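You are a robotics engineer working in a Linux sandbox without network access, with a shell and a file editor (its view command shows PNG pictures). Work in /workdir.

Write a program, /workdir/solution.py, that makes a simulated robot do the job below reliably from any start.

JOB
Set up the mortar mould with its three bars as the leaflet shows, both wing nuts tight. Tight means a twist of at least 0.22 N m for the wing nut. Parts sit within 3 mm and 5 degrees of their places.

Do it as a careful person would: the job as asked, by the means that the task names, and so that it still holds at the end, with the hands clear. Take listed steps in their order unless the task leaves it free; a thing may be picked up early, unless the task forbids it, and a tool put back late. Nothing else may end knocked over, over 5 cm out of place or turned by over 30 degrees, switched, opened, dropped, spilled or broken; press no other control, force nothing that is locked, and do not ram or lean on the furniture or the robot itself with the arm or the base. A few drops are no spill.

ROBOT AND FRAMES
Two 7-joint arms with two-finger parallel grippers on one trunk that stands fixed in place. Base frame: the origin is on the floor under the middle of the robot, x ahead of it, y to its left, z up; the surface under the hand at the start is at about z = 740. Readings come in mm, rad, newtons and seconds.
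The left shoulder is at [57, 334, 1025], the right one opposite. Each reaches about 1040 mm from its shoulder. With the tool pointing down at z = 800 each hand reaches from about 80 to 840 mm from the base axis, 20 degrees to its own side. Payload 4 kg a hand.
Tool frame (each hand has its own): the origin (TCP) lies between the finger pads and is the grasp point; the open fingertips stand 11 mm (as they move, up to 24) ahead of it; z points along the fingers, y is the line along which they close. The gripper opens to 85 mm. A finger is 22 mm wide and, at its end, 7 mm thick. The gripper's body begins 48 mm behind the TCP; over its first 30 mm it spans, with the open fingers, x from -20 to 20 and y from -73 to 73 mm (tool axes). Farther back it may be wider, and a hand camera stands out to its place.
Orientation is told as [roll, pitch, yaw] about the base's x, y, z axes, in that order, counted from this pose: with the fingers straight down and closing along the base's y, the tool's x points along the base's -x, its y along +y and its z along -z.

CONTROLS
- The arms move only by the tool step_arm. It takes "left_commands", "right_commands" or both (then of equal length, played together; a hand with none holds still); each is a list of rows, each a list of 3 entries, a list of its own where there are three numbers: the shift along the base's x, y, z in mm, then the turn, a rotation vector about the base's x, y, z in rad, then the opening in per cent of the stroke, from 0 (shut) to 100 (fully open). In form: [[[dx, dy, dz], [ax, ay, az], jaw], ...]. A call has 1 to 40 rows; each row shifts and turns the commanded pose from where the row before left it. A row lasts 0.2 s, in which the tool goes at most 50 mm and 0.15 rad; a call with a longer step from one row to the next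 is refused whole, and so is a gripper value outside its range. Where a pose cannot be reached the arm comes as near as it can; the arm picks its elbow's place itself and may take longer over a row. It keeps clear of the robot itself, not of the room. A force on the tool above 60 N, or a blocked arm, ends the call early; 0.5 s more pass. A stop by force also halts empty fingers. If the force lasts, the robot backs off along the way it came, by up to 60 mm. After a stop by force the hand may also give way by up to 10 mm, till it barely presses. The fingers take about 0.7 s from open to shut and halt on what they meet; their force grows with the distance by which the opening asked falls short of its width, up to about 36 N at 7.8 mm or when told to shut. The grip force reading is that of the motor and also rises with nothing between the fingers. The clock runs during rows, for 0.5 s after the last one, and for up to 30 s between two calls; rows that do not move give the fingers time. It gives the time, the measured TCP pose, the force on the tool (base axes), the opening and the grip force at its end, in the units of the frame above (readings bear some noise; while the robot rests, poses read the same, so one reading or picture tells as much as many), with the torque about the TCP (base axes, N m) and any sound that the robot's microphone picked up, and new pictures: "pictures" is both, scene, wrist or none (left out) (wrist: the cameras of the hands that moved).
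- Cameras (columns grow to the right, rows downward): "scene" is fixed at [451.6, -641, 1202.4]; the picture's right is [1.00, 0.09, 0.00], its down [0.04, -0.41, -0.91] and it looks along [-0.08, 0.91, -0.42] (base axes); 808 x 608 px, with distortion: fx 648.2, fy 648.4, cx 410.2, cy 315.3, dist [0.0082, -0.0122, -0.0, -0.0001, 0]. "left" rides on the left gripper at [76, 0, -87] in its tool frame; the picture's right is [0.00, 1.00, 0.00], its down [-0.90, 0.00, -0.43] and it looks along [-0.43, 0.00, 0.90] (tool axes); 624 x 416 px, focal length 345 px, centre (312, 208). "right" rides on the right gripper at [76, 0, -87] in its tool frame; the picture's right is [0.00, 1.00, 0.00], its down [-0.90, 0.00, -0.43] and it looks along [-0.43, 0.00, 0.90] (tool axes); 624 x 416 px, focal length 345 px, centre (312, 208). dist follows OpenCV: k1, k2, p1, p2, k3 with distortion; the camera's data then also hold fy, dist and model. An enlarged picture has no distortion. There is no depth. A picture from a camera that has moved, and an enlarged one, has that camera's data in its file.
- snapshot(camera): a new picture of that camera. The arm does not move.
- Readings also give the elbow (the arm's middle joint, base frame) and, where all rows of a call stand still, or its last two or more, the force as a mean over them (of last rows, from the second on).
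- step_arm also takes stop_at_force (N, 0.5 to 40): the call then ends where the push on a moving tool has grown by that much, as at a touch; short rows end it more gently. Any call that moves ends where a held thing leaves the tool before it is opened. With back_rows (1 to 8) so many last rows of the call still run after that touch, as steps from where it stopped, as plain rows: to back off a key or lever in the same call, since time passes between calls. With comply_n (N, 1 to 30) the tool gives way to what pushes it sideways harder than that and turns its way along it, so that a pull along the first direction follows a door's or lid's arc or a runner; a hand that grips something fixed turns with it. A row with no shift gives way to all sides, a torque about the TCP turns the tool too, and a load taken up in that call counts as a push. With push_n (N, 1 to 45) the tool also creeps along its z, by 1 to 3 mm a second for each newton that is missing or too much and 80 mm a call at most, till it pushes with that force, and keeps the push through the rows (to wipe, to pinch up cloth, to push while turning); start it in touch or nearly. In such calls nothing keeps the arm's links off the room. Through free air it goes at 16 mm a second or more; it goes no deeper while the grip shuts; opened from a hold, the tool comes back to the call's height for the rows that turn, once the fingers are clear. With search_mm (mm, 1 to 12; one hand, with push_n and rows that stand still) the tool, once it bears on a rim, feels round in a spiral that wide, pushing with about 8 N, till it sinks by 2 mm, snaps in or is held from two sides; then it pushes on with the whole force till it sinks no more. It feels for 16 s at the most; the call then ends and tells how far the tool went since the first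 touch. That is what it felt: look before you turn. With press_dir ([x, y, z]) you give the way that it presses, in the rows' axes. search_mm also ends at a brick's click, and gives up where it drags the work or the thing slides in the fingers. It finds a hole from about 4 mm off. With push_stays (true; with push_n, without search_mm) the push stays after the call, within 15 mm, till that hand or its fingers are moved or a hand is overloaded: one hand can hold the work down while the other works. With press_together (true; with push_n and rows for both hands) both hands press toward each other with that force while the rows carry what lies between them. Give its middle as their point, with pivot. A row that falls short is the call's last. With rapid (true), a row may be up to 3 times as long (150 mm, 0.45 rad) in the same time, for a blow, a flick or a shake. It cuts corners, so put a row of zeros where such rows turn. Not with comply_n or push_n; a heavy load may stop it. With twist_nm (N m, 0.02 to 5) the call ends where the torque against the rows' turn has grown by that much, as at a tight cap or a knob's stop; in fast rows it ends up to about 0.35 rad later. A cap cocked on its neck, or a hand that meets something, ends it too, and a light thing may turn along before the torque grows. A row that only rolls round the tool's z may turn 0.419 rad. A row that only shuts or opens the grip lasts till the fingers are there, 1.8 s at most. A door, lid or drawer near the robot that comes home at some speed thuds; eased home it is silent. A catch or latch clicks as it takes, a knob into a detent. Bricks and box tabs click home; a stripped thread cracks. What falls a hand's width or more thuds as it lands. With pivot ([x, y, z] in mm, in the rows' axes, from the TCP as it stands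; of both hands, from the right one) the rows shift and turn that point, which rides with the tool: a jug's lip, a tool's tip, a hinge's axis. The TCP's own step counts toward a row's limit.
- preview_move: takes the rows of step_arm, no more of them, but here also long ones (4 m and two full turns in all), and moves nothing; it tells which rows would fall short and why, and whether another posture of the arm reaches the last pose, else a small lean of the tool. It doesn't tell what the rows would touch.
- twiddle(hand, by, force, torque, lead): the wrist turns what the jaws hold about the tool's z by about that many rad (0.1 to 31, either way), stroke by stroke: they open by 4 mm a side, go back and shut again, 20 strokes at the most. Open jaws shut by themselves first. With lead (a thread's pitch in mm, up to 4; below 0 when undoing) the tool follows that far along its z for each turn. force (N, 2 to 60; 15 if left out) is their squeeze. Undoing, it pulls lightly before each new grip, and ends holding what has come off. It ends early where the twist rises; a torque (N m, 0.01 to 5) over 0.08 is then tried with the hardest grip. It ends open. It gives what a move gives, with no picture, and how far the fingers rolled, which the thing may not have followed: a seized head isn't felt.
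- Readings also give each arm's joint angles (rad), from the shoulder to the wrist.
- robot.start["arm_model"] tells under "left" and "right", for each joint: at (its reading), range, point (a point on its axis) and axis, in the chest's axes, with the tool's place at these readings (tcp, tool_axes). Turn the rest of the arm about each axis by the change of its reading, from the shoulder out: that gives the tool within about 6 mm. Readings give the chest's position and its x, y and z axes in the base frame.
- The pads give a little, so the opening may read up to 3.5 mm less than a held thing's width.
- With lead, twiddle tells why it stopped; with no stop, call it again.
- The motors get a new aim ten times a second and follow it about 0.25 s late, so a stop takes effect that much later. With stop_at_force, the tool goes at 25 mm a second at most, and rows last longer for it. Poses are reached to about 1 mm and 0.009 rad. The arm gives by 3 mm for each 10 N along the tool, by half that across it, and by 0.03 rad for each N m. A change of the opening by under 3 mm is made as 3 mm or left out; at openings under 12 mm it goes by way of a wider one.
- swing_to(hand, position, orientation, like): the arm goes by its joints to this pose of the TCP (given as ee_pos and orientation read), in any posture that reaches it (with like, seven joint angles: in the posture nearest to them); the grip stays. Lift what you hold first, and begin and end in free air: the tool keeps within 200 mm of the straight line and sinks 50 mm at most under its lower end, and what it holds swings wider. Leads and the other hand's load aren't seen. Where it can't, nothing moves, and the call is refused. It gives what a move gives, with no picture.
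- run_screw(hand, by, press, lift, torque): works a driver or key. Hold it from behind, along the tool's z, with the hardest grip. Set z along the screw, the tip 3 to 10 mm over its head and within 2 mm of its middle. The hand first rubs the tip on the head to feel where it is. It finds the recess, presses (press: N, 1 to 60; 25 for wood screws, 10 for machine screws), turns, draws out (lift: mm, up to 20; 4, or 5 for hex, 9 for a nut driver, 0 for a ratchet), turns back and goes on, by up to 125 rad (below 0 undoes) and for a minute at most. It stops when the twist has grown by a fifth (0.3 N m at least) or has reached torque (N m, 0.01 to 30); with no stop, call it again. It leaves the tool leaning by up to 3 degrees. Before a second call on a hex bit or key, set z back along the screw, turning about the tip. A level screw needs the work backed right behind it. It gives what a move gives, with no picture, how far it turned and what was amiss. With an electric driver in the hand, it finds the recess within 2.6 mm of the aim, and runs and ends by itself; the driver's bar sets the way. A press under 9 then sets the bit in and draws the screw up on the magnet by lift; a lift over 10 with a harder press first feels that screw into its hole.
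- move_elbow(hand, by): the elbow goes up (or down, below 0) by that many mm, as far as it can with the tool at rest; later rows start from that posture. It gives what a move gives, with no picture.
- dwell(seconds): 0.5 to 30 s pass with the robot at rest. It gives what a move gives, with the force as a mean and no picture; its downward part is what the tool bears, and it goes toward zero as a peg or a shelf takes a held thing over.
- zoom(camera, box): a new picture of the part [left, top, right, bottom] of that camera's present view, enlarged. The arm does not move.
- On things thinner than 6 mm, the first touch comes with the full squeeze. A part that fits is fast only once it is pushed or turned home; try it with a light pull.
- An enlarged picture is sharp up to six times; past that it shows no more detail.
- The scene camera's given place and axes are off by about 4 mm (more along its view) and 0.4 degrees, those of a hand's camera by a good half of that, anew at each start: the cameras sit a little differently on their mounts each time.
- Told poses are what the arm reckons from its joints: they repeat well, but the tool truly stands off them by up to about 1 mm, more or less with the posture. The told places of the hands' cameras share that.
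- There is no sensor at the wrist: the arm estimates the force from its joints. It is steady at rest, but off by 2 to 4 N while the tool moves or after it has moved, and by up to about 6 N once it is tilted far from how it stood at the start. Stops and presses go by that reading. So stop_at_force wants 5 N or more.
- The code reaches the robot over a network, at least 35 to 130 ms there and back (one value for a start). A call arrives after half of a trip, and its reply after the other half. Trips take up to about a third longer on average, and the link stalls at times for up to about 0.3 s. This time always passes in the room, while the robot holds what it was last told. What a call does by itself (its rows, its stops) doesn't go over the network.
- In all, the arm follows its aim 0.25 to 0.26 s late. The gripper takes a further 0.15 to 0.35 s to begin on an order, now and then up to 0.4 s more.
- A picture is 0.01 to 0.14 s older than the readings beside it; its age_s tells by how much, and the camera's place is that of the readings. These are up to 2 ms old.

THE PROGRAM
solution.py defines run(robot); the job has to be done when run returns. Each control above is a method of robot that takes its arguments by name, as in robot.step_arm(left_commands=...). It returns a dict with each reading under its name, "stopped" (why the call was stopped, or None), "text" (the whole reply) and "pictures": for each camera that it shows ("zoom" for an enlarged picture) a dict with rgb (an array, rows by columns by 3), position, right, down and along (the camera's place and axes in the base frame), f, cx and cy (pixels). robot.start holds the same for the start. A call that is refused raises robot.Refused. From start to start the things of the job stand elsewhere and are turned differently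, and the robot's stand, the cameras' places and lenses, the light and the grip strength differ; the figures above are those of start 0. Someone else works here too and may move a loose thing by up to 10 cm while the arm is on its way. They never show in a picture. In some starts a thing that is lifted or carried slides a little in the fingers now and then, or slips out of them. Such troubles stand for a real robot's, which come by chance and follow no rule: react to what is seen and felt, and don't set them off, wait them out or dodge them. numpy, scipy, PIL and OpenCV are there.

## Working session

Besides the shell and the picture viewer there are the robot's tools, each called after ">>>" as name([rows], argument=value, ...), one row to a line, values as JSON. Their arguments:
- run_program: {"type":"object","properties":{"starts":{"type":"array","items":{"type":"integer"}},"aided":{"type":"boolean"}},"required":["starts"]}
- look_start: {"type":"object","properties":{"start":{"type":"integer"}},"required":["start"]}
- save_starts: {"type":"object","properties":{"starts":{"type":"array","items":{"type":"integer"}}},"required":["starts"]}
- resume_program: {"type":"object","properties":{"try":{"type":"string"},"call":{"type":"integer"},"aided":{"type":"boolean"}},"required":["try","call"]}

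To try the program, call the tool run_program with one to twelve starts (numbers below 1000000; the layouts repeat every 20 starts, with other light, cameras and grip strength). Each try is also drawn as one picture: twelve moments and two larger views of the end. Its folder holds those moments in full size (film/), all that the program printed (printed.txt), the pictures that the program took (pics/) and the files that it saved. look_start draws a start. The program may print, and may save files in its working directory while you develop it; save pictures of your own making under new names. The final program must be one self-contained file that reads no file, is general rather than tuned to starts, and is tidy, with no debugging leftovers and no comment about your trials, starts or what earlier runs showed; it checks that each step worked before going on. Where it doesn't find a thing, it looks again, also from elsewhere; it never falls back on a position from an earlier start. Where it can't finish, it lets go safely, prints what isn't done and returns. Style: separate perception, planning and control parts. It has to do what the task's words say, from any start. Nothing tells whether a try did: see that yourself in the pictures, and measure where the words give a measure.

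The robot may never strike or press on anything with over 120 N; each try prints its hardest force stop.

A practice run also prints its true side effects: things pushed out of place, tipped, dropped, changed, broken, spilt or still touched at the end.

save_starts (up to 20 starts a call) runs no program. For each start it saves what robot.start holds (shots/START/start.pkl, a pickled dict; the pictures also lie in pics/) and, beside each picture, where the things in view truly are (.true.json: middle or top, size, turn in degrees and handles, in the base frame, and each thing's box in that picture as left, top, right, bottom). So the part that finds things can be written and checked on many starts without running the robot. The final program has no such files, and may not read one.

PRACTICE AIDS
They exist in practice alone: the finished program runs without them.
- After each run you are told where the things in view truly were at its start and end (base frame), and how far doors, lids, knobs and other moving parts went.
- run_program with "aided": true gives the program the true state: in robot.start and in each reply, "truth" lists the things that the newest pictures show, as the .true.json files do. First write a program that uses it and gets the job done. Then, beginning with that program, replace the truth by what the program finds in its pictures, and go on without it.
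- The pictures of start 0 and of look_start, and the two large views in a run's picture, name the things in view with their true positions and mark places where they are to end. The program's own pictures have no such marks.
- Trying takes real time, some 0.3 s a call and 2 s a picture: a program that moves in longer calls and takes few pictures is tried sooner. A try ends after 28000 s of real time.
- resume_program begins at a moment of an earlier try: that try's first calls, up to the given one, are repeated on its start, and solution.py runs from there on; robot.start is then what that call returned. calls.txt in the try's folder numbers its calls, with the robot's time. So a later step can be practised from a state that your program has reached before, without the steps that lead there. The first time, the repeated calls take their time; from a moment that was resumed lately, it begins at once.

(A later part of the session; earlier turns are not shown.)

```bash
cd /workdir; cat src/37_strays.py src/40_bench.py
```

```text
# ======================================================================================
# Perception: finding a fallen part, however it lies
# ======================================================================================

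SLANTS = 8
TOLERANCES = (12.0, 7.0, 3.5)


def clear_share(solids, eye, points):
    """The share of the way from the eye to each point of a grid that is clear of all the solids."""
    shares = [solid.entry(eye, points.reshape(-1, 3)) for solid in solids]
    return np.min(shares, axis=0).reshape(points.shape[:2])


class Clues:
    """The edges in a view that the known things do not explain, and how far it sees past these."""

    def __init__(self, view, things, solids):
        self.view = view
        grid = np.dstack(np.meshgrid(*(np.arange(1, size, 3) for size in view.size)))
        rays = np.dstack([(grid - view.centre) / view.focal, np.ones(grid.shape[:2])])
        depth = 1000 * clear_share(solids + view.blockers, view.frame[:3, 3], apply(view.frame, 1000 * rays))
        self.depth = cv2.resize(depth.astype(np.float32), view.size, interpolation=cv2.INTER_NEAREST)
        traces = [Trace(view, thing.shape, thing.frame, solids) for thing in things]
        pixels, along = (np.vstack([getattr(trace, name) for trace in traces]) for name in ("pixels", "along"))
        strength, gaps = np.linalg.norm(view.edges, axis=2), []
        for angle in np.arange(SLANTS) * np.pi / SLANTS:
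            there = (strength > 0.25) & (view.edges @ (np.cos(2 * angle), np.sin(2 * angle)) > 0.85 * strength)
            bare = np.uint8(~there)
            alike = np.abs(along @ (np.cos(angle), np.sin(angle))) < 0.5
            strokes = pixels[alike, None] + along[alike, None] * [[-3], [3]]
            cv2.polylines(bare, list(strokes.round().astype(np.int32)), False, 1, 5)
            gaps.append(cv2.distanceTransform(bare, cv2.DIST_L2, 3))
        self.charts = {}
        for tolerance in TOLERANCES:
            near = np.clip(1 - np.array(gaps) / tolerance, 0, 1)
            self.charts[tolerance] = near - cv2.blur(near.mean(axis=0), (41, 41))

    def look_up(self, rows, points):
        """The pixel (as one index) of each point for each pose, and whether it is in sight."""
        x, y, z = (row[:, :3] @ points.T + row[:, 3:] for row in rows)
        scale = np.float32(self.view.focal) / np.maximum(z, 20)
        (width, height), (cx, cy) = self.view.size.tolist(), (self.view.centre + 0.5).tolist()
        u, v = (x * scale + cx).astype(np.int32), (y * scale + cy).astype(np.int32)
        inside = (u >= 0) & (u < width) & (v >= 0) & (v < height)
        index = (v * width + u) * inside
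        return index, inside & (z < self.depth.take(index) + 3)

    def edge_votes(self, shape, frames, tolerance):
        """For each pose: how many of the shape's edge points the clues bear out, and how many are in sight."""
        point, tangent, first, second, smooth = shape.sketch
        local = (inverse(self.view.frame) @ frames).astype(np.float32)
        rows = local[:, :3].transpose(1, 0, 2)
        eye = -np.einsum("mij,mi->mj", local[:, :3, :3], local[:, :3, 3])
        first, second = (eye @ normal.T > np.sum(normal * point, axis=1) for normal in (first, second))
        index, seen = self.look_up(rows, point)
        seen &= (first ^ second) | (first & ~smooth)
        across, down = (row[:, :3] @ np.cross(point, tangent).T - np.cross(row[:, :3], eye) @ tangent.T
                        for row in rows[:2])
        slant = np.rint(np.arctan2(down, across) * (SLANTS / np.pi)).astype(np.int32) & (SLANTS - 1)
        return np.sum(self.charts[tolerance].take(slant * self.depth.size + index) * seen, axis=1), seen.sum(axis=1)


def tossed(shape, solids, table, area, random, count):
    """Random poses of the shape's middle in which it rests on the table or on the solids."""
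    grid = level_grid(area, table, 3.0, 45)
    relief = table + 1e5 * (1 - clear_share(solids, grid.mean(axis=(0, 1)) + 1e5 * Z, grid))
    turns = (Rotation.from_rotvec(random.normal(size=(count, 3)) * random.choice([0, 0.1, 0.35], (count, 1)))
             * Rotation.from_rotvec(random.uniform(0, 2 * np.pi, (count, 1)) * Z)
             * Rotation.create_group("O")[random.integers(24, size=count)])
    frames = nudges(np.column_stack([random.triangular(area[0], np.mean(area, axis=0), area[1], (count, 2)),
                                     np.zeros(count), turns.as_rotvec()]))
    for part in np.array_split(frames, 1 + count // 5000):
        points = apply_all(part, shape.sketch[0][::2] - shape.middle)
        cells = np.rint((points[..., :2] - grid[0, 0, :2]) / 3.0).astype(int)
        low, high = ((floor - points[..., 2]).max(axis=1) for floor in (table, relief[cells[..., 1], cells[..., 0]]))
        part[:, 2, 3] = low + (high - low) * np.clip(random.uniform(-0.3, 2.5, len(part)), 0, 1)
    return frames


def novelty(shape, frames, clues, tolerance=TOLERANCES[-1]):
    """For each pose, the votes of all the clues and the number of points in sight."""
    return np.hstack([np.sum([clue.edge_votes(shape, part, tolerance) for clue in clues], axis=0)
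                      for part in np.array_split(frames, 1 + len(frames) // 1000)])


def likely_poses(shape, clues, solids, table, area, random):
    """Breeds the best of many random poses onto the clues; gives the few best that are left."""
    def merit(frames, tolerance):
        votes, seen = novelty(shape, frames @ pose(-shape.middle), clues, tolerance)
        return votes - (0.24 - 0.012 * tolerance) * seen

    size = np.ptp(shape.skin, axis=0)
    scale = np.concatenate([np.ones(3), 2.4 / np.sqrt(size @ size - size ** 2)])
    frames = tossed(shape, solids, table, area, random, 400_000)
    merits = merit(frames, TOLERANCES[0])
    for keep, stage, step, rounds in ((4000, 0, 5, 3), (1500, 0, 4, 4), (600, 1, 3, 6), (200, 1, 2, 8), (80, 2, 1.5, 12)):
        frames = frames[np.argsort(-merits)[:keep]]
        for _ in range(rounds):
            changes = step * scale * random.normal(size=(keep, 9, 6)) * random.integers(2, size=(keep, 9, 6))
            changes[:, 0] = 0
            broods = frames[:, None] @ nudges(changes.reshape(-1, 6)).reshape(keep, 9, 4, 4)
            merits = merit(broods.reshape(-1, 4, 4), TOLERANCES[stage]).reshape(keep, 9)
            frames, merits = broods[np.arange(keep), merits.argmax(axis=1)], merits.max(axis=1)
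    distinct = []
    for frame in frames[np.argsort(-merits)]:
        if all(distance(frame, other) > 4 for other in distinct):
            distinct.append(frame)
    return [frame @ pose(-shape.middle) for frame in distinct[:4]]


def tiles(area, size=320.0):
    """Overlapping squares that cover the area."""
    xs, ys = (np.linspace(low + size / 2, high - size / 2, 1 + int(np.ceil((high - low - size - 1) / (0.6 * size))))
              for low, high in zip(*area))
    return [np.array([x, y]) + [[-size / 2], [size / 2]] for x in xs for y in ys]


# ======================================================================================
# Perception: what stands where
# ======================================================================================

ON_SIDE = turn(90 * DEG * X)
GREY, BRASS = ("grey",), ("brass",)
LYING_NUT = shift(0, 10.6, BOSS_RADIUS) @ ON_SIDE
LYING_DIVIDER = shift(-20, 0, 3.85) @ turn(90 * DEG * Y)
LYING_BAR = shift(-42, 0, 3.8) @ turn(85.5 * DEG * Y)
LYING_WALL = shift(0, 20, 6) @ ON_SIDE
LYING_GUIDE = shift(0, 6, 9) @ ON_SIDE


def on_end(shape):
    length, _, height = shape.skin.max(axis=0)
    return shift(-height / 2, 0, length) @ turn(90 * DEG * Y)


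def likenesses(shape, frame):
    """The pose and, for a part whose top is just like its bottom, the same pose turned over."""
    if shape not in (WALL, DIVIDER, FRAME, GUIDE):
        return [frame]
    return [frame, frame @ shift(z=np.ptp(shape.skin[:, 2])) @ turn(np.pi * Y)]


LAID_OUT = [
    Stance(BASE, ("grey", "red", "blue"), PLATE_TOP),
    Stance(WALL, GREY, 40.0),
    Stance(FRAME, ("red",), 16.0),
    Stance(GUIDE, ("blue",), 12.0),
    Stance(RACK, ("grey", "brass"), 18.0),
    Stance(HOLDER, ("grey", "yellow"), 32.0),
    Stance(NUT, GREY, 9.0, 2 * np.pi, LYING_NUT, 2.0),
]
GLARE = 0.4
COLOURS = {WALL: ("grey", "wood"), NUT: GREY, BLACK_BAR: GREY, YELLOW_BAR: ("yellow", "brass"), DIVIDER: BRASS,
           FRAME: ("red",), GUIDE: ("blue",)}
BOARD = BoardStance(LEAFLET, ("white",), 0.0, 2 * np.pi, cell=5.0)
KIT = [BASE, RACK, HOLDER, FRAME, GUIDE, YELLOW_BAR] + [WALL, NUT, BLACK_BAR] * 2 + [DIVIDER] * 4
SLOTS = {DIVIDER: (RACK, RACK_SLOTS), BLACK_BAR: (HOLDER, HOLDER_HOLES), YELLOW_BAR: (HOLDER, HOLDER_HOLES)}
WORK_AREA = ((180.0, -480.0), (950.0, 720.0))

# How far a thing may be from where it is thought to be: shifts and turns about x, y and z.
NEARBY = np.array([2.0, 2.0, 1.5, 0.002, 0.002, 0.02])
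IN_SLOT = np.array([1.5, 1.5, 0.5, 0.02, 0.02, 0.03])
IN_SEAT = np.array([0.7, 0.7, 0.7, 0.003, 0.003, 0.02])
OVER_SEAT = np.array([0.7, 0.7, 8.0, 0.03, 0.03, 0.02])
ON_STUD = np.array([0.5, 0.5, 8.0, 0.01, 0.01, 0.3])
ANYHOW = np.array([3.0, 3.0, 3.0, 0.1, 0.1, 0.1])
IN_HAND = np.array([4.0, 0.3, 4.0, 0.004, 0.1, 0.004])


@dataclass(eq=False)
class Thing:
    """If it stands in a holder or in the mould, seat is its pose in that holder's frame."""
    shape: Shape
    frame: np.ndarray = None
    holder: "Thing" = None
    seat: np.ndarray = None

    @property
    def name(self):
        return self.shape.name

    def solids(self):
        return self.shape.solids_at(self.frame)

    def skin(self):
        return apply(self.frame, self.shape.skin)

    def middle(self):
        return apply(self.frame, self.shape.middle)

    def lies_on(self, other):
        """Whether some of it is right above the other thing, which is not what it stands in."""
        skin = self.skin()
        return other not in (self, self.holder) and any(
            (solid.entry(self.middle() - 1e6 * Z, skin, -0.5) < 1).any() for solid in other.solids())

    def lift(self):
        """How far it has to rise to be clear of what it stands in."""
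        sunk = self.holder.skin()[:, 2].max() - self.skin()[:, 2].min() if self.holder else 0.0
        return 15.0 + max(sunk, 0.0)


def overlap(first, second):
    """How much of the smaller of two things would be within the other, from 0 to 1."""
    def inside(one, other):
        points = apply(one.frame, np.vstack([one.shape.skin, np.tile(one.shape.core, (len(one.shape.skin) // 8, 1))]))
        return np.mean(np.min([solid.gap(points) for solid in other.solids()], axis=0) < -1.5)
    return max(inside(first, second), inside(second, first))


def fit_either_way(shape, frame, *arguments, **options):
    """As fit, but also tries the poses that look much the same from above: a wall turned round
    and a lying nut rolled."""
    angles = [np.pi] if shape is WALL else []
    if shape is NUT and abs(frame[2, 2]) < 0.3:
        angles = np.arange(-20, 21, 10) * DEG - wrap(np.arctan2(frame[2, 0], frame[2, 1]), np.pi)
    found, *others = (fit(shape, frame @ turn(angle * Z), *arguments, **options) for angle in (0, *angles))
    return best_of([found] + [other for other in others if other.support > found.support + 0.03])


def colour_match(thing, views, others):
    """How well the views show a part's colour where it is thought to be, from 0 to 1."""
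    if thing.shape not in COLOURS:
        return 1.0
    points = apply(thing.frame, thing.shape.core)
    colours = np.vstack([view.colours(view.pixels(points), view.tints)[view.shows(points, others)]
                         for view in views])
    colours = colours[colours[:, 2] < GLARE]
    return min(1.0, 2 * tint_share(colours, COLOURS[thing.shape]).mean()) if len(colours) else 1.0


class Bench:
    """The things on the table whose places are known, and those that have yet to be found."""

    SURE, GONE = 0.24, 0.3

    def __init__(self):
        self.table, self.left_edge, self.spots = 740.0, 440.0, np.zeros((0, 3))
        self.things, self.lost = [], [Thing(shape) for shape in KIT]
        self.base = self.lost[0]
        self.random = np.random.default_rng(0)

    def loose(self, shape):
        return [thing for thing in self.things if thing.shape is shape and thing.holder is not self.base]

    def next_up(self, shape):
        """The loose parts of a shape that may be taken next: first those that lie on other things."""
        parts = self.loose(shape)
        return [part for part in parts if any(map(part.lies_on, self.things))] or parts

    def mould(self, shapes):
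        """The base and the parts built in on it, as far as they are of these shapes."""
        return [thing for thing in self.things
                if thing.shape in shapes and self.base in (thing, thing.holder)]

    def seated(self, shape, seat):
        """The part that is built in at the seat, if there is one."""
        return next((part for part in self.mould((shape,)) if distance(part.seat, seat) < 20), None)

    def solids(self, *without):
        return [solid for thing in self.things if thing not in without for solid in thing.solids()]

    def put(self, thing, frame, holder=None, seat=None):
        """Notes where a thing is; what stands in it goes along."""
        thing.frame, thing.holder, thing.seat = frame, holder, seat
        if thing in self.lost:
            self.lost.remove(thing)
            self.things.append(thing)
        for other in self.things:
            if other.holder is thing:
                other.frame = frame @ other.seat

    def forget(self, thing):
        if thing in self.things:
            self.things.remove(thing)
            self.lost.append(thing)

    def revise(self, views, area):
        """Follows the things that have shifted, forgets those that are gone and looks for all that are lost."""
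        for thing in [thing for thing in self.things if not thing.holder and thing.shape in KIT]:
            found = fit(thing.shape, thing.frame, views, others=self.solids(thing))
            if found.seen > len(thing.shape.edges) / 4 and found.support < self.GONE:
                self.forget(thing)
            elif found.seen > len(thing.shape.edges) / 4 and found.support > 2 * self.GONE:
                self.put(thing, found.frame)
        self.accept(self.on_table(views, area), views)
        self.accept([*self.in_slots(views), *self.in_seats(views)], views)
        self.accept(self.astray(views, area), views, 0.3)

    def wanted(self, shape):
        return [thing for thing in self.lost if thing.shape is shape]

    def on_table(self, views, area):
        """Likely places of fixtures, and of parts not seen so far, as they are laid out; each with its merit."""
        for stance in LAID_OUT:
            if any(thing.frame is None or thing.shape not in COLOURS for thing in self.wanted(stance.shape)):
                for score, frame in candidates(stance, views, area, self.table, 8):
                    found = fit_either_way(stance.shape, frame, views)
                    yield score * found.support, Thing(stance.shape, found.frame)

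    def astray(self, views, area):
        """Likely places of lost parts, however they lie; each with its merit."""
        shapes, solids = [shape for shape in COLOURS if self.wanted(shape)], self.solids()
        clues = [Clues(view, self.things, solids) for view in views if shapes]
        for shape, tile in itertools.product(shapes, tiles(area)):
            grid = level_grid(tile, self.table, 40.0).reshape(-1, 3)
            near = [clue for clue in clues if clue.view.shows(grid).mean() > 0.15]
            for frame in likely_poses(shape, near, solids, self.table, tile, self.random) if len(near) > 1 else ():
                found = fit_either_way(shape, frame, [clue.view for clue in near], ANYHOW, solids,
                                       axes=pose(apply(frame, shape.middle)))
                votes, seen = novelty(shape, found.frame[None], near).ravel()
                yield 0.8 * found.support * votes / max(seen, 70), Thing(shape, self.settled(shape, found.frame))

    def settled(self, shape, frame):
        """The pose, made level and brought onto the table as far as it all but is so."""
        up = min(np.vstack([frame[:3, :3].T, -frame[:3, :3].T]), key=lambda axis: -axis[2])
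        middle = pose(apply(frame, shape.middle))
        levelled = middle @ turn(np.cross(up, Z)) @ inverse(middle) @ frame
        if np.abs(apply(levelled - frame, shape.skin)[:, 2]).max() < 1.5:
            frame = levelled
        above = apply(frame, shape.skin)[:, 2].min() - self.table
        return shift(z=-above if above < 2 else 0) @ frame

    def in_slots(self, views):
        """Likely places of lost dividers and bars in their holders, each with its merit."""
        for shape, (kind, slots) in SLOTS.items():
            for holder, x in itertools.product(self.loose(kind) if self.wanted(shape) else (), slots):
                seat = shift(x, 0, HOLDER_FLOOR)
                found = fit(shape, holder.frame @ seat, views, IN_SLOT, holder.solids())
                yield 0.5 * found.support, Thing(shape, found.frame, holder, seat)

    def in_seats(self, views):
        """Lost parts that are seen in, or stuck over, the seats that they were meant for."""
        for part in self.lost:
            if part.holder is self.base and self.base in self.things:
                found = self.fit_over_seat(part, views)
                yield 0.45 * found.support, Thing(part.shape, found.frame, self.base, part.seat)

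    def accept(self, sightings, views, crowding=0.0):
        """Takes the best sightings for the lost things, unless they overlap others by more than crowding."""
        solids = self.solids()
        sightings = [(merit * colour_match(seen, views, solids), seen) for merit, seen in sightings]
        for merit, seen in sorted(sightings, key=lambda pair: -pair[0]):
            wanted = self.wanted(seen.shape)
            others = [thing for thing in self.things if thing is not seen.holder and thing.holder not in self.lost]
            if merit > self.SURE and wanted and all(overlap(seen, other) <= crowding for other in others):
                self.put(wanted[0], seen.frame, seen.holder, seen.seat)

    def map_table(self, views):
        """Notes the leaflet, which is in the hands' way, and the spots with bare wood round them."""
        score, frame = candidates(BOARD, views, WORK_AREA, self.table, 1)[0]
        if score > 0.4:
            self.things.append(Thing(LEAFLET, frame))
        grid = level_grid(WORK_AREA, self.table, 5.0)
        bare = ndimage.binary_closing(plan_view(views, grid, ("wood",))[..., 0] > 0.3)
        room = 5.0 * ndimage.distance_transform_edt(np.pad(bare, 1))[1:-1, 1:-1]
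        self.spots = grid[::6, ::6][room[::6, ::6] > 45]

    def note_edge(self, view):
        """Notes how far to the left the table is seen to go; beyond it there may be anything."""
        grid = level_grid(((330, 300), (800, 900)), self.table, 5.0)
        wood = ndimage.binary_opening(plan_view([view], grid, ("wood",))[..., 0] > 0.5, np.ones((5, 9)))
        for y in grid[wood.any(axis=1), 0, 1]:
            if 0 < y - self.left_edge < 30:
                self.left_edge = y

    def follow(self, thing, view):
        """Measures a thing that is about to be picked up; tells whether it is still there."""
        found = fit_either_way(thing.shape, thing.frame, [view], IN_SLOT if thing.holder else NEARBY,
                               self.solids(thing), reaches=(6, 4, 2),
                               trials=lattice((4.5, 1.5), (4.5, 1.5), 0, 0, 0, 0))
        if found.support < self.GONE:
            self.forget(thing)
            return False
        thing.frame = found.frame
        return True

    def follow_mould(self, shapes, view, spread=NEARBY):
        """Measures the mould by its parts of these shapes; tells whether it is still there."""
        parts, whole = self.mould(shapes), Shape("mould")
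        for part in parts:
            whole.join(part.shape, pose() if part is self.base else part.seat)
        flat = level(*self.base.frame[:2, 3], self.table, yaw_of(self.base.frame))
        found = fit(whole, flat, [view], spread, self.solids(*parts), reaches=(6, 3, 2))
        if found.support < self.GONE:
            self.forget(self.base)
            return False
        self.put(self.base, found.frame)
        return True

    def follow_load(self, thing, expected, view):
        """Measures a thing that may have slid between the fingers; tells whether it is seen there."""
        near, far = (fit(thing.shape, expected, [view], IN_HAND, axes=view.tool @ shift(z=12),
                         reaches=(4, 3, 2), trials=trials)
                     for trials in (lattice((3, 0.5), 0, (2, 1), 0, (0.04, 0.02), 0),
                                    lattice((8, 1), 0, (12, 1.5), 0, (0.24, 0.03), 0)))
        found = far if far.support > near.support + 0.08 else near
        thing.frame = found.frame if found.support >= self.GONE else expected
        return found.support >= self.GONE

    def fit_over_seat(self, part, views):
        """Fits a part that is in its seat, or stuck on the way there; a nut may be turned any way."""
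        def fitted(spread, rise, yaw=0):
            return fit(part.shape, self.base.frame @ part.seat @ turn(yaw * DEG * Z), views, spread,
                       self.solids(part), trials=lattice(0, 0, (rise, 1), 0, 0, 0) + rise * np.eye(6)[2])

        if part.shape is NUT:
            return best_of(fitted(ON_STUD, 10, yaw) for yaw in range(0, 180, 12))
        home, stuck = fitted(IN_SEAT, 0), fitted(OVER_SEAT, 15)
        return stuck if 0.85 * stuck.support > home.support else home

    def above_seat(self, part, view):
        """How far a part stands above its seat; None if it is not seen there."""
        found = self.fit_over_seat(part, [view])
        if found.support < self.GONE:
            self.forget(part)
            return None
        part.frame = found.frame
        if part.shape is NUT:
            part.seat = level(*place_of(part.seat), yaw_of(inverse(self.base.frame) @ found.frame))
        return (part.skin() - apply(self.base.frame @ part.seat, part.shape.skin))[:, 2].max()
```

```bash
cd /workdir; cat src/50_planning.py
```

```text
# ======================================================================================
# Planning: reach, clearance, routes and grips
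# ======================================================================================

DOWN = pose(axes=np.diag([-1.0, 1.0, -1.0]))


def raised(frame, height):
    return shift(z=height) @ frame


class Reach:
    """Where an arm's wrist can go, with the elbow up and leaning a little outward."""

    UPPER_ARM, FOREARM, HAND = 420.8, 314.4, 309.5
    LEAN = 10 * DEG

    def __init__(self, start, side):
        self.model = start["arm_model"][side]
        self.chest = pose(start["chest position"], np.array(start["chest axes"]).T)
        self.shoulder = apply(self.chest, np.mean(self.model["point"][1:2], axis=0))
        self.sign = 1 if side == "left" else -1
        self.leftmost = abs(self.shoulder[1])
        self.troubles = []

    def wrist(self, tool):
        """The wrist's distance from the shoulder, its bend and the axis that it bends about."""
        way = tool[:3, 3] - self.HAND * tool[:3, 2] - self.shoulder
        span, ahead = np.linalg.norm(way), unit(way)
        up = unit(Z - ahead * ahead[2])
        outward = np.cos(self.LEAN) * up + self.sign * np.sin(self.LEAN) * np.cross(up, ahead)
        cosine = np.clip((self.UPPER_ARM ** 2 + span ** 2 - self.FOREARM ** 2)
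                         / (2 * self.UPPER_ARM * span), -1, 1)
        elbow = self.UPPER_ARM * (cosine * ahead + np.sqrt(1 - cosine ** 2) * outward)
        forearm = unit(way - elbow)
        return span, np.arccos(forearm @ tool[:3, 2]), unit(np.cross(forearm, tool[:3, 2]))

    def roll(self, tool):
        """The last joint's angle about the tool's z; it cannot pass through half a turn."""
        hinge = self.wrist(tool)[2]
        return np.arctan2(-hinge @ tool[:3, 0], -hinge @ tool[:3, 1])

    def sag(self, tool, elbow):
        """How much higher the elbow could stand with the tool where it is."""
        ahead = unit(tool[:3, 3] - self.HAND * tool[:3, 2] - self.shoulder)
        spoke = elbow - self.shoulder - ahead * ((elbow - self.shoulder) @ ahead)
        return np.linalg.norm(spoke) * np.linalg.norm(ahead[:2]) - spoke[2]

    def strain(self, tool):
        """0 for an easy pose, 1 at the edge of what the arm can do; more where it has had trouble."""
        span, bend, _ = self.wrist(tool)
        across = max(-self.sign * (tool[1, 3] - back * tool[1, 2]) for back in (0, self.HAND))
        troubles = sum(distance(tool, other) < 80 and angle_between(tool, other) < 0.3 for other in self.troubles)
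        return 0.4 * troubles + max(0.0, (span - 640) / 85, (320 - span) / 65, (bend - 1.7) / 0.3, (0.7 - bend) / 0.45,
                                    (abs(self.roll(tool)) - 2.5) / 0.75, (across - 250) / 150)

    def path(self, start, goal, joint):
        """Poses on the way, turning the way round that the last joint allows."""
        first = self.roll(start)
        first = self.sign * joint + wrap(first - self.sign * joint)
        last = self.roll(goal)
        tilt = np.cross(start[:3, 2], goal[:3, 2])
        tilt = unit(tilt) * np.arctan2(np.linalg.norm(tilt), start[:3, 2] @ goal[:3, 2])
        count = 2 + int(distance(start, goal) / 60 + (abs(last - first) + np.linalg.norm(tilt)) / 0.3)
        poses = []
        for part in np.arange(1, count + 1) / count:
            tool = turn(part * tilt) @ start
            tool[:3, 3] = start[:3, 3] + part * (goal[:3, 3] - start[:3, 3])
            poses.append(tool @ turn((first + part * (last - first) - self.roll(tool)) * Z))
        return poses

    def eased(self, tool):
        """The pose, moved sideways as far as it takes to bring it well within reach."""
        tool = shift(y=min(0.0, self.leftmost - tool[1, 3])) @ tool
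        way = tool[:3, 3] - self.HAND * tool[:3, 2] - self.shoulder
        span = np.clip(np.linalg.norm(way), 300.0, 712.0)
        outward = np.sqrt(max(span ** 2 - way[2] ** 2, 0.0)) - np.linalg.norm(way[:2])
        return pose(outward * unit(way * (1, 1, 0))) @ tool


@lru_cache(maxsize=None)
def hand_solids(opening):
    """The hand's bodies, each with the berth that it is to be given."""
    return ([(solid, 0.0) for solid in finger_solids(opening)]
            + [(solid, 5.0) for solid in WRIST_SOLIDS])


class Room:
    """The free room above the table and short of its left end, between the given things."""

    def __init__(self, things, table=-np.inf, left_end=np.inf, spots=None):
        self.table, self.left_end, self.spots = table, left_end, spots
        self.points = np.vstack([thing.skin() for thing in things] + [(0, 0, 0)])
        self.big = [solid for thing in things for solid in thing.solids()
                    if np.ptp(solid.corners, axis=0)[:2].min() > 40]

    def clearance(self, tool, opening, load=()):
        """How far the hand, with its load (solids in the tool frame), is from touching anything."""
        bodies = hand_solids(round(opening)) + [(solid, 0.0) for solid in load]
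        points = apply(inverse(tool), self.points[np.abs(self.points - tool[:3, 3]).max(axis=1) < 260])
        corners = apply(tool, np.vstack([solid.corners for solid, _ in bodies]))
        berths = np.concatenate([[berth] * len(solid.corners) for solid, berth in bodies])
        least = min(60.0, (corners[:, 2] - self.table - berths).min(), self.left_end - corners[:, 1].max(),
                    *((big.gap(corners) - berths).min() for big in self.big))
        for solid, berth in bodies:
            low, high = solid.corners.min(axis=0) - 30, solid.corners.max(axis=0) + 30
            near = points[np.all((points > low) & (points < high), axis=1)]
            least = min(least, solid.gap(near).min(initial=60.0) - berth)
        return least

    def resting_places(self, shape, rest, near):
        """Poses in which a shape can be left on one of the handiest of the bare spots."""
        spots = self.spots
        gaps = np.array([np.linalg.norm((self.points - spot)[:, :2], axis=1).min() for spot in spots])
        cost = (np.linalg.norm(spots - near, axis=1) / 300 + np.maximum(110 - gaps, 0) / 20
                + np.linalg.norm((spots[:, :2] - (450, 50)) / (150, 400), axis=1) ** 2)
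        frames = []
        for _ in range(6):
            spot = spots[np.argmin(cost)]
            cost += 2 * np.exp(-np.sum((spots - spot) ** 2, axis=1) / 70 ** 2)
            frames += [level(*spot, yaw * DEG) @ rest for yaw in range(0, 360, 30)]
        return [frame for frame in frames
                if min(solid.gap(self.points).min() for solid in shape.solids_at(frame)) > 20]


def in_steps(poses, step=25.0):
    """The poses with others between them."""
    result = []
    for start, goal in zip(poses, poses[1:]):
        count = 1 + int(max(distance(start, goal), 140 * angle_between(start, goal)) / step)
        for part in np.arange(1, count + 1) / count:
            result.append(pose(place_of(start) + part * (place_of(goal) - place_of(start)),
                               (turn(part * turn_between(start, goal)) @ start)[:3, :3]))
    return result


def route(reach, start, goal, joint, room, opening, load=()):
    """Up, across and down, as low as leaves everything a good berth. None if there is no such way."""
    top = max(start[2, 3], goal[2, 3])
    for rise in (0, 15, 30, 50, 75, 100, 130, 170, 220, 280):
        first, last = (reach.eased(raised(end, top + rise - end[2, 3])) for end in (start, goal))
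        across = [first] + [reach.eased(tool) for tool in reach.path(first, last, joint)]
        if all(room.clearance(tool, opening, load) > 12 for tool in in_steps(across)):
            return [raised(start, min(20.0, first[2, 3] - start[2, 3])), *across,
                    raised(goal, min(20.0, last[2, 3] - goal[2, 3])), goal]
    return None


@dataclass
class Grip:
    """hold is the tool's pose in the thing's frame; the jaws come at the opening. In a grip that is
    not firm the thing may pivot, and so is not to be turned over."""
    hold: np.ndarray
    width: float
    opening: float
    cost: float
    firm: bool = True

    @property
    def release(self):
        return self.width + 8.0


def pinch(centre, yaw, tilt, width, floor):
    """The tool round the centre, closing across the yaw, leaning by the tilt about the line that
    it closes along, and as deep as brings the pads' lowest corner to the height floor."""
    tool = level(*centre, yaw) @ DOWN @ turn(tilt * Y)
    corner = centre[2] + fingertip(width) * tool[2, 2] - 11.0 * abs(tool[2, 0])
    return tool @ shift(z=(floor - corner) / tool[2, 2])


def top_grips(width, height, floor, yaws, offsets=(0,), tilts=(0, 10, 20, 30), spare=16.0):
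    return [Grip(pinch((side * offset, 0, height), yaw * DEG, lean * tilt * DEG, width, floor),
                 width, width + spare, offset / 40 + tilt / 25)
            for yaw in yaws for offset in offsets for side in ((-1, 1) if offset else (1,))
            for tilt in tilts for lean in ((-1, 1) if tilt else (1,))]


GRIPS = {
    WALL: top_grips(12.0, 28, 15, (0, 180), (0, 20, 40)),
    DIVIDER: top_grips(8.0, 34, 27, (90, 270), tilts=(0, 10, 20)),
    FRAME: top_grips(56.0, 10, 4, (0, 180), (0, 20, 40)),
    GUIDE: top_grips(18.0, 8, 3, (0, 180), (0, 20, 40)),
    NUT: top_grips(2 * BOSS_RADIUS, 8, 3, (0, 180), tilts=(0,), spare=14.0),
    **dict.fromkeys(BARS, top_grips(17.0, 68, 61, range(0, 360, 30), tilts=(0, 15, 30))),
}

# Where else a part can be pinched: a point between the pads, the way they close and its width there.
PINCHES = {
    WALL: [((x, 0, 20), *across) for x in (0, -30, 30) for across in ((Y, 12.0), (Z, 40.0))],
    DIVIDER: [((0, 0, 26), Y, 46.7), ((0, 0, 32), X, 7.7)]
    + [((0, 6 * side, 20), Z, 39.8) for side in (-1, 1)] + [((0, 16 * side, 20), X, 7.7) for side in (-1, 1)],
    FRAME: [((x, 0, 8), Y, 56.0) for x in (0, -40, 40)]
    + [((0, 24.5 * side, 8), *across) for side in (-1, 1) for across in ((Y, 7.0), (Z, 16.0))],
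    GUIDE: [((x, 0, 6), *across) for x in (0, -30, 30, -65, 65) for across in ((Y, 18.0), (Z, 12.0))],
    NUT: [((0, 0, 19.5), X, 39.6), ((0, 0, 6), Y, 2 * BOSS_RADIUS), ((0, 0, 9), Z, 18.0)],
    **dict.fromkeys(BARS, [((0, 0, 67), turn(angle * DEG * Z)[:3, 0], 17.0) for angle in range(0, 180, 30)]),
}
LEANS = (0, -15, 15, -30, 30, -40, 40, -45, 45, -50, 50, -58, 58)

# The ways to leave a part on the table; a regrip in each of them leads on to an earlier one.
RESTS = {
    WALL: [pose(), on_end(WALL), LYING_WALL, LYING_WALL @ turn(np.pi * Z)],
    DIVIDER: [pose(), LYING_DIVIDER],
    FRAME: [pose(), on_end(FRAME), shift(0, 8, 28) @ ON_SIDE],
    GUIDE: [pose(), on_end(GUIDE), LYING_GUIDE],
    NUT: [pose(), LYING_NUT],
    **dict.fromkeys(BARS, [LYING_BAR]),
}


def free_grips(thing, spare=12.0):
    """Grips on a thing however it lies, with the pads' low corner round the pinch's point and as
    deep as stays above the thing's underside."""
    grips, skin, own = [], thing.skin(), Room([thing])
    for (contact, axis, width), side in itertools.product(PINCHES[thing.shape], (-1, 1)):
        point, closing = apply(thing.frame, contact), side * thing.frame[:3, :3] @ axis
        if abs(closing[2]) > 0.7:
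            continue
        ahead = unit(closing * closing[2] - Z)
        floor = skin[np.linalg.norm((skin - point)[:, :2], axis=1) < width / 2 + 14, 2].min() + 1.4
        tips = np.vstack([solid.corners for opening in (width, width + spare) for solid in finger_solids(opening)])
        for lean in LEANS:
            tool = pose(point, np.column_stack([np.cross(closing, ahead), closing, ahead])) @ turn(lean * DEG * Y)
            tool = tool @ shift(x=np.sign(tool[2, 0]) * min(6.0, abs(lean) / 5), z=-fingertip(width))
            depth = min(8.0, (floor - apply(tool, tips)[:, 2].min()) / tool[2, 2])
            tool = tool @ shift(z=depth)
            if depth > -2.0 and own.clearance(tool, width + spare) > 1.0:
                cost = 0.5 + np.linalg.norm(contact[:2]) / 15 + max(0.0, 3.0 - depth) / 6
                grips.append(Grip(inverse(thing.frame) @ tool, width, width + spare, cost, contact[0] == 0))
    return grips


@dataclass
class Transfer:
    """Which hand takes which thing, seen as lying in the frame, with which grip, and to which of
    the poses that it may end in: the goal's index, the pose itself and the height of entry."""
    thing: Thing
    frame: np.ndarray
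    side: str
    grip: Grip
    cost: float
    goal: int = None
    end: np.ndarray = None
    entry: float = None


def plan_transfer(reaches, thing, goals, room, entry, building):
    """The easiest way to take the thing up and to set it down from entry above one of the goals."""
    def strain(side, tool, height):
        most = max(reaches[side].strain(raised(tool, up)) for up in (0, height))
        return 2 * most ** 2 if most < 1 else np.inf

    def cramp(tool, grip, wide):
        """What it costs that the hand has little room; without end if it has none."""
        least = min(room.clearance(raised(tool, up), opening)
                    for up, opening in ((0, grip.width), (0, wide), (20, wide)))
        return max(0.0, 2.4 - least) if least > 0.8 else np.inf

    takes, shape = [], thing.shape
    for frame in likenesses(shape, thing.frame) if goals else ():
        free = free_grips(Thing(shape, frame)) if shape in BARS or not building else []
        for grip in GRIPS[shape] + free:
            tool = frame @ grip.hold
            leans = 1 + np.array([tool[2, 2], (goals[0] @ grip.hold)[2, 2]])
            if leans.max() < 0.52 and (grip.firm or frame[2, :3] @ goals[0][2, :3] > 0.7):
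                cost = grip.cost + 3 * leans @ leans + cramp(tool, grip, grip.opening)
                takes += [Transfer(thing, frame, side, grip, cost + strain(side, tool, thing.lift()))
                          for side in reaches]
    best, least = None, np.inf
    for take in sorted(takes, key=lambda take: take.cost):
        for index, goal in enumerate(goals):
            if take.cost >= least:
                return best
            cost = take.cost + strain(take.side, goal @ take.grip.hold, entry)
            if cost < least:
                cost += cramp(goal @ take.grip.hold, take.grip, take.grip.release)
            if cost < least:
                best, least = replace(take, cost=cost, goal=index, end=goal, entry=entry), cost
    return best


def plan_drag(reaches, thing, room):
    """Which hand can press on the thing with shut fingers, from where, and the shift that draws
    it farthest into the open. None if there is no such way."""
    def gap(move):
        return min(solid.gap(room.points - move).min() for solid in thing.solids())

    def free(side, tool, move):
        return all(reaches[side].strain(tool) < 0.9 and room.clearance(tool, 0) > 1.5
                   for tool in (raised(tool, 20), tool, pose(move / 2) @ tool, pose(move) @ tool))

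    moves = [length * turn(angle * DEG * Z)[:3, 0] for length in (40, 80) for angle in range(0, 360, 20)]
    moves = [move for move in moves if min(gap(part * move) for part in (0.1, 0.3, 0.6, 1)) > min(gap(0), 1) - 1
             and np.linalg.norm(room.spots - thing.middle() - move, axis=1).min() < 120]
    skin = thing.skin()
    for move in sorted(moves, key=lambda move: np.linalg.norm(move) / 20 - min(gap(move), 50))[:8]:
        for lean, (contact, _, _) in itertools.product((0, -20, 20), PINCHES[thing.shape][:4]):
            point = apply(thing.frame, contact)
            near = np.linalg.norm((skin - point)[:, :2], axis=1)
            top = skin[near < near.min() + 10, 2].max()
            for yaw, side in itertools.product(range(0, 360, 30), reaches):
                tool = pinch(point, yaw * DEG, lean * DEG, 0, top)
                if free(side, tool, move):
                    return side, tool, move
    return None


CLEAR_OF_WINGS = 48.0


def plan_strokes(reach, room, tool):
    """The tool, turned about its z to where it has most ease and room for half a turn onward."""
    def trouble(start):
        least = min(room.clearance(raised(start, 4) @ turn(angle * Z), CLEAR_OF_WINGS)
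                    for angle in np.linspace(0, np.pi, 7))
        off = abs(reach.roll(start) + np.pi / 2)
        return off + max(0.0, 6.0 - least) + 100 * (off > 1.1)
    return min((tool @ turn(angle * DEG * Z) for angle in range(0, 360, 10)), key=trouble)


@dataclass
class Step:
    """One part to build in. Its seats, in the base's frame, are all equally right; the marks are
    the parts that show where they are. It meets the mould at entry above its seat, and may be let
    go once it is depth further in."""
    title: str
    shape: Shape
    seats: list
    marks: tuple
    entry: float
    depth: float


def seats_at(x, z, ways=2):
    return [level(x, 0, z, way * 2 * np.pi / ways) for way in range(ways)]


STEPS = (
    [Step("a wall on its pins", WALL, [level(0, y, PLATE_TOP, yaw)], (BASE,), 12, 12)
     for y, yaw in ((PIN_Y, np.pi), (-PIN_Y, 0))]
    + [Step("a divider in its grooves", DIVIDER, seats_at(x, PLATE_TOP), (WALL,), 40, 18) for x in GROOVES]
    + [Step("the hopper frame", FRAME, seats_at(0, WALL_TOP), (BASE, WALL), 44, 44),
       Step("the bar guide", GUIDE, seats_at(0, FRAME_TOP), (BASE, FRAME), 28, 28)]
    + [Step("a wing nut on its stud", NUT, seats_at(x, GUIDE_TOP, 12), (BASE, FRAME, GUIDE), 16, 7)
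       for x in (-STUD_X, STUD_X)]
    + [Step(f"the {shape.name} in its hole", shape, seats_at(x, GUIDE_TOP - COLLAR_LOW, 12), (GUIDE,), 58, 40)
       for shape, x in zip((BLACK_BAR, YELLOW_BAR, BLACK_BAR), BAR_HOLES)])
```

```bash
cd /workdir; cat src/60_arm.py src/90_main.py; cat dev/harness.py
```

```text
# ======================================================================================
# Control: one arm with its gripper and camera
# ======================================================================================

ROW_SHIFT, ROW_TURN, ROLL_TURN, MOST_ROWS = 40.0, 0.14, 0.4, 40
USUAL_POSTURE = [0.0, 0.4, 0.0, 1.5, 0.0, 1.3, 0.0]


class Setback(Exception):
    """A step did not work out; it may be tried again. tries is how many of the step's this uses up."""

    def __init__(self, reason, tries=1):
        super().__init__(reason)
        self.tries = tries


class Arm:
    def __init__(self, robot, side):
        self.robot, self.side = robot, side
        self.reach = Reach(robot.start, side)
        self.read(robot.start)
        self.aim, self.jaw = self.tool, 100.0
        self.load = self.grip = self.hold = self.origin = None
        picture = robot.start["pictures"][side]
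        axes = np.column_stack([picture[key] for key in ("right", "down", "along")])
        told = pose(picture["position"], Rotation.from_matrix(axes).as_matrix())
        self.camera = Camera(inverse(self.tool) @ told)

    def read(self, reply):
        value = lambda name: reply[f"{self.side}_{name}"]
        axes = Rotation.from_euler("xyz", value("orientation")).as_matrix()
        self.tool = pose(value("ee_pos"), axes) @ DOWN
        self.joints, self.elbow = np.array(value("joint angles")), np.array(value("elbow"))
        self.force, self.moment = np.array(value("ft_force")), np.array(value("moment"))
        self.opening, self.squeeze = value("opening"), value("finger_force")
        self.stopped, self.text = reply["stopped"], reply["text"]

    def call(self, control, **arguments):
        try:
            self.read(getattr(self.robot, control)(**arguments))
        except self.robot.Refused as refusal:
            raise Setback(f"the {self.side} arm refused: {refusal}") from None

    def swing(self, goal):
        """Goes by the joints, and ends with the elbow up."""
        angles = Rotation.from_matrix((goal @ inverse(DOWN))[:3, :3]).as_euler("xyz")
        self.call("swing_to", hand=self.side, position=place_of(goal).tolist(), orientation=angles.tolist(),
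                  like=USUAL_POSTURE)
        self.aim = self.tool

    def keep_elbow_up(self):
        """The elbow drifts outward as the arm works, and would come near what stands beside it."""
        sag = self.reach.sag(self.tool, self.elbow)
        if sag > 20:
            self.call("move_elbow", hand=self.side, by=float(sag - 3))

    def rows(self, poses, pace=ROW_SHIFT, swing=ROW_TURN):
        rows, last = [], self.aim
        for goal in poses:
            move, spin = goal[:3, 3] - last[:3, 3], turn_between(last, goal)
            count = max(1, int(np.ceil(max(np.linalg.norm(move) / pace,
                                           np.linalg.norm(spin) / swing) - 1e-6)))
            rows += [[(move / count).tolist(), (spin / count).tolist(), self.jaw]] * count
            last = goal
        return rows

    def play(self, rows, **options):
        """Runs the rows. Tells whether they ran to their end, and not to a touch or twist asked for."""
        for first in range(0, len(rows), MOST_ROWS):
            part = rows[first:first + MOST_ROWS]
            self.call("step_arm", **{f"{self.side}_commands": part}, **options)
            short, dropped = "out of reach" in self.text, self.load and not self.holding()
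            if short:
                self.reach.troubles.append(self.tool)
            if self.stopped or short or dropped:
                self.aim = self.tool
                if dropped or short or not {"stop_at_force", "twist_nm", "search_mm"} & set(options):
                    reason = f"the {self.load.name} slipped out" if dropped else self.stopped or "out of reach"
                    raise Setback(f"the {self.side} arm stopped: {reason}")
                return False
            for move, spin, _ in part:
                self.aim = pose(self.aim[:3, 3] + move, (turn(spin) @ self.aim)[:3, :3])
        return True

    def can_follow(self, poses):
        """Whether the arm could go through the poses from where it is; nothing moves."""
        rows = self.rows(poses[::-1 - len(poses) // MOST_ROWS][::-1], np.inf, np.pi)
        with suppress(self.robot.Refused):
            return "fall short" not in self.robot.preview_move(**{f"{self.side}_commands": rows})["text"]
        return True

    def holding(self):
        return abs(self.opening - self.grip.width + 1.0) < 4.0 and "left the tool" not in (self.stopped or "")

    def move(self, *poses, pace=ROW_SHIFT, swing=ROW_TURN, **options):
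        """Goes through the poses and waits at the last one until the arm has settled."""
        return self.play(self.rows([*poses, poses[-1], poses[-1]], pace, swing), **options)

    def trim(self, goal):
        """Moves until the measured pose is as near to the goal as the arm's steps allow."""
        for _ in range(3):
            if (np.abs(goal[:3, 3] - self.tool[:3, 3]).max() < 0.6
                    and np.abs(turn_between(self.tool, goal)).max() < 0.006):
                break
            self.aim = self.tool
            self.move(goal, pace=10)

    def rest(self, rows=2, **options):
        return self.play([[[0, 0, 0], [0, 0, 0], self.jaw]] * rows, **options)

    def feel_in(self, radius):
        """Feels for the hole round the spot where the load bears, and lowers it in."""
        self.rest(3, push_n=8, search_mm=radius, press_dir=[0, 0, -1])
        self.aim = self.tool

    def set_jaws(self, opening):
        self.jaw = float(np.clip(100 * opening / FULL_OPENING, 0, 100))

    def work_jaws(self, opening):
        self.set_jaws(opening)
        self.rest(3)

    def roll(self, angle, pace=ROLL_TURN, **options):
        """Turns about the tool's z, clockwise as seen from behind."""
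        count = int(np.ceil(abs(angle) / pace))
        return self.play([[[0, 0, 0], (self.aim[:3, 2] * angle / count).tolist(), self.jaw]] * count, **options)

    def view(self, picture):
        return View(picture, self.tool, self.camera, self.opening)

    def look(self):
        return self.view(self.robot.snapshot(camera=self.side)["pictures"][self.side])


def run(robot):
    job = Job(robot)
    tasks = job.tasks()
    while tasks and job.carry_out(*tasks[0]):
        tasks.pop(0)
    job.withdraw()
    print("Not done: " + "; ".join(title for title, _ in tasks) if tasks else "The mould is set up.")
exec(open('/workdir/dev/load.py').read())
import traceback,functools
LOG=open('log.txt','a');STATE={'calls':0,'t':0,'n':0,'depth':0,'keep':True}
def fmt(a):
    if isinstance(a,(float,np.floating)):return '%.2f'%a
    if isinstance(a,(Thing,Shape)):return a.name
    if isinstance(a,Arm):return a.side[0].upper()
    if isinstance(a,Step):return a.title
    if isinstance(a,np.ndarray) and a.shape==(4,4):return P(a)
    if isinstance(a,Grip):return 'grip'+P(a.hold)
    if isinstance(a,(list,tuple)) and a and isinstance(a[0],(Thing,Shape)):return '/'.join(x.name for x in a)
    return str(a)
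def log(*a):print('%d %.0fs'%(STATE['calls'],STATE['t']),*map(fmt,a),file=LOG,flush=True)
def print_(*a,**k):
    if not k:log('PRINT',*a)
    _print(*a,**k)
import builtins;_print=builtins.print;print=print_
_fit=fit
def fit(shape,frame,views,*a,**k):
    f=_fit(shape,frame,views,*a,**k)
    if len(views)==1 and shape.name!='pads' and not(len(a) and a[0] is ON_STUD and f.support<.68):
        fr=sys._getframe(1)
        while fr.f_code.co_name in('<genexpr>','fit_either_way','fit_over_seat','best_of','fitted'):fr=fr.f_back
        others=k.get('others',a[1] if len(a)>1 else ())
        STATE['n']+=1
        log('  #%d'%STATE['n'],fr.f_code.co_name,shape.name,'sup %.2f n%d'%(f.support,f.seen),np.round(six(inverse(frame)@f.frame),1))
        if STATE['keep']:
            os.makedirs('dbg',exist_ok=True)
            cv2.imwrite('dbg/%03d.jpg'%STATE['n'],draw(views[0],[Trace(views[0],shape,f.frame,others).search(2)],1.5),[1,80])
            pickle.dump(dict(call=STATE['calls'],view={**pack(views[0]),'rgb':None,'png':cv2.imencode('.png',views[0].rgb.astype(np.uint8))[1]},shape=shape.name,frame=frame,result=f.frame,others=[(s.corners.astype('f4'),s.planes.astype('f4')) for s in others]),open('dbg/%03d.pkl'%STATE['n'],'wb'))
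    return f
def wrap_method(cls,name,before=None,after=None):
    f=getattr(cls,name)
    def g(self,*a,**k):
        if before:before(self,*a,**k)
        t=time.process_time();out=f(self,*a,**k);STATE['dt']=time.process_time()-t
        if after:after(out,self,*a,**k)
        return out
    setattr(cls,name,g)
def state(arm):return 'F%s M%s op%.1f q7 %.2f'%(np.round(arm.force,1),np.round(arm.moment,2),arm.opening,arm.joints[6])
def keep_views(bench,views,area):
    STATE['rev']=STATE.get('rev',0)+1
    pickle.dump(dict(views=[pack(v) for v in views],area=area,bench=dump_bench(bench),truth=STATE.get('truth')),open('revise%d.pkl'%STATE['rev'],'wb'))
    log('revise%d'%STATE['rev'],'edge',bench.left_edge,len(views),'views; lost',[t.name for t in bench.lost] if len(bench.lost)<9 else 'all')
_accept=Bench.accept
def accept(self,s,views,*a):
    s=list(s);before=list(self.lost);so=self.solids();s2=[(m*colour_match(x,views,so),x) for m,x in s];_accept(self,s,views,*a);s=sorted(s2,key=lambda p:-p[0])
    got=[t for t in before if t not in self.lost];used=[any(x.frame is t.frame for t in got) for m,x in s]
    if s:log('  accept','; '.join('%s %.2f %s'%(x.name,m,P(x.frame) if len(before)<5 else '') for (m,x),u in zip(s,used) if u),'| rejected',' '.join('%s %.2f'%(x.name,m) for (m,x) in [p for p,u in zip(s,used) if not u][:3]))
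Bench.accept=accept
wrap_method(Bench,'revise',keep_views,lambda o,b,*a:log('  revised in %.0fs; lost'%STATE['dt'],[t.name for t in b.lost]))
wrap_method(Bench,'above_seat',None,lambda o,b,t,*a:log('  above_seat',t,o))
wrap_method(Job,'plan',None,lambda o,j,*a:log('plan %.1fs'%STATE['dt'],*((o.thing,o.side,o.cost,o.grip,o.goal) if o else ('none',a[0]))))
wrap_method(Job,'pick',None,lambda o,j,p:log('picked',state(j.arms[p.side])))
wrap_method(Job,'drag',lambda j,t:log('drag',t,t.frame),lambda o,j,t:log('dragged to',t.frame))
wrap_method(Job,'set_down',None,lambda o,j,arm,g:log('set down',g,g.frame))
wrap_method(Job,'insert',None,lambda o,j,arm,step,seat:log('inserted',np.round(six(inverse(j.bench.base.frame@seat)@arm.tool@inverse(arm.hold)),1),state(arm)))
def TWIST(arm,turned,twist):log('  twist %.2f at %.1f half-turns'%(twist,turned/np.pi),'op%.1f'%arm.opening)
DROP={'first':0,'again':0,'rng':None,'done':0}
_go=Job.go
def go(self,arm,goal):
    rng=DROP['rng']
    if arm.load and rng and DROP['done']<2 and rng.random()<(DROP['again'] if DROP['done'] else DROP['first']):
        DROP['done']+=1
        poses=route(arm.reach,arm.aim,goal,arm.joints[6],self.room(arm.load),arm.opening,arm.load.shape.solids_at(inverse(arm.hold)))
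        rows=arm.rows(poses+[goal]*3);k=int(rng.integers(0,len(rows)-2)) if rng.random()>DROP.get('late',0) else int(rng.integers(max(0,len(rows)-14),len(rows)-3))
        arm.set_jaws(arm.grip.width+14);rows=rows[:k]+[[m,s,arm.jaw] for m,s,_ in rows[k:k+3]]
        log('DROP',arm.load,'at row',k)
        arm.play(rows);raise Setback('injected drop went unnoticed')
    _go(self,arm,goal)
Job.go=go
class Proxy:
    def __init__(s,r):s.r=r;s.start=r.start;s.Refused=r.Refused
    def __getattr__(s,n):
        f=getattr(s.r,n)
        def g(**k):
            STATE['calls']+=1;out=f(**k);STATE['t']=out.get('time',STATE['t']);STATE['last']=out
            if out.get('truth'):STATE['truth']=out['truth']
            side='left' if 'left_commands' in k else 'right'
            if out.get('stopped') or 'out of reach' in out.get('text',''):log('  !',n,out.get('stopped'),[l for l in out['text'].split('\n') if 'reach' in l],out.get(side+'_ee_pos'),out.get(side+'_ft_force'),'reach' in out['text'] and out.get(side+'_joint angles'))
            if 'search_mm' in k:log('  search',[l for l in out['text'].split('\n') if not l.startswith(('left','right','chest','time'))],out[side+'_ee_pos'])
            if n=='preview_move' and 'short' in out['text']:log('  preview',out['text'])
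            STATE['elbow']=max(STATE.get('elbow',0),out.get('left_elbow',[0,0])[1])
            heard=[l for l in out.get('text','').split('\n') if 'sound' in l or 'heard' in l]
            if heard:log('  ~',heard)
            return out
        return g
def save(job,tag):
    d=dict(calls=STATE['calls'],start={k:v for k,v in job.start.items() if k!='truth'},bench=dump_bench(job.bench),measurer=job.measurer and job.measurer.side,
      arms={s:dict(aim=a.aim,jaw=a.jaw,lens=a.camera.lens,wood=a.camera.wood) for s,a in job.arms.items()})
    d['start']['pictures']={c:{k:v for k,v in p.items() if k!='rgb'} for c,p in d['start']['pictures'].items()}
    pickle.dump(d,open(f'ck_{tag}.pkl','wb'))
def begin(robot,ck=None):
    r=Proxy(robot)
    if ck is None:
        job=Job(r);job.start=r.start;return job
    d=pickle.load(open(ck,'rb'));r.start=d['start'];job=Job(r);job.start=r.start;STATE['calls']=d['calls']
    job.bench=load_bench(d['bench']);job.measurer=job.arms.get(d['measurer']);job.reaches['left'].leftmost=job.reaches['right'].leftmost=job.bench.left_edge-110
    for s,a in job.arms.items():
        x=d['arms'][s];a.aim,a.jaw,a.camera.lens,a.camera.wood=x['aim'],x['jaw'],x['lens'],x['wood']
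        a.rest(1)
    return job
def with_drops(robot,salt,first=.7,again=.2,late=0):
    DROP.update(first=first,again=again,late=late,rng=np.random.default_rng([salt,int(robot.start['pictures']['left']['rgb'].sum())]))
def dev_run(robot,ck=None,first=0,last=99,prepare=None):
    try:
        job=begin(robot,ck);steps=job.tasks()[first:last]
        if prepare:prepare(job)
        while steps:
            DROP['done']=0;save(job,first);log('==',first,steps[0][0]);first+=1
            if not job.carry_out(*steps[0]):break
            steps.pop(0)
        job.withdraw()
        print("Not done: " + "; ".join(t for t,_ in steps) if steps else "The mould is set up.")
        log('cpu',time.process_time(),'elbow y',STATE['elbow'],'edge',job.bench.left_edge)
    except Exception:log(traceback.format_exc());_print('CRASH')
```

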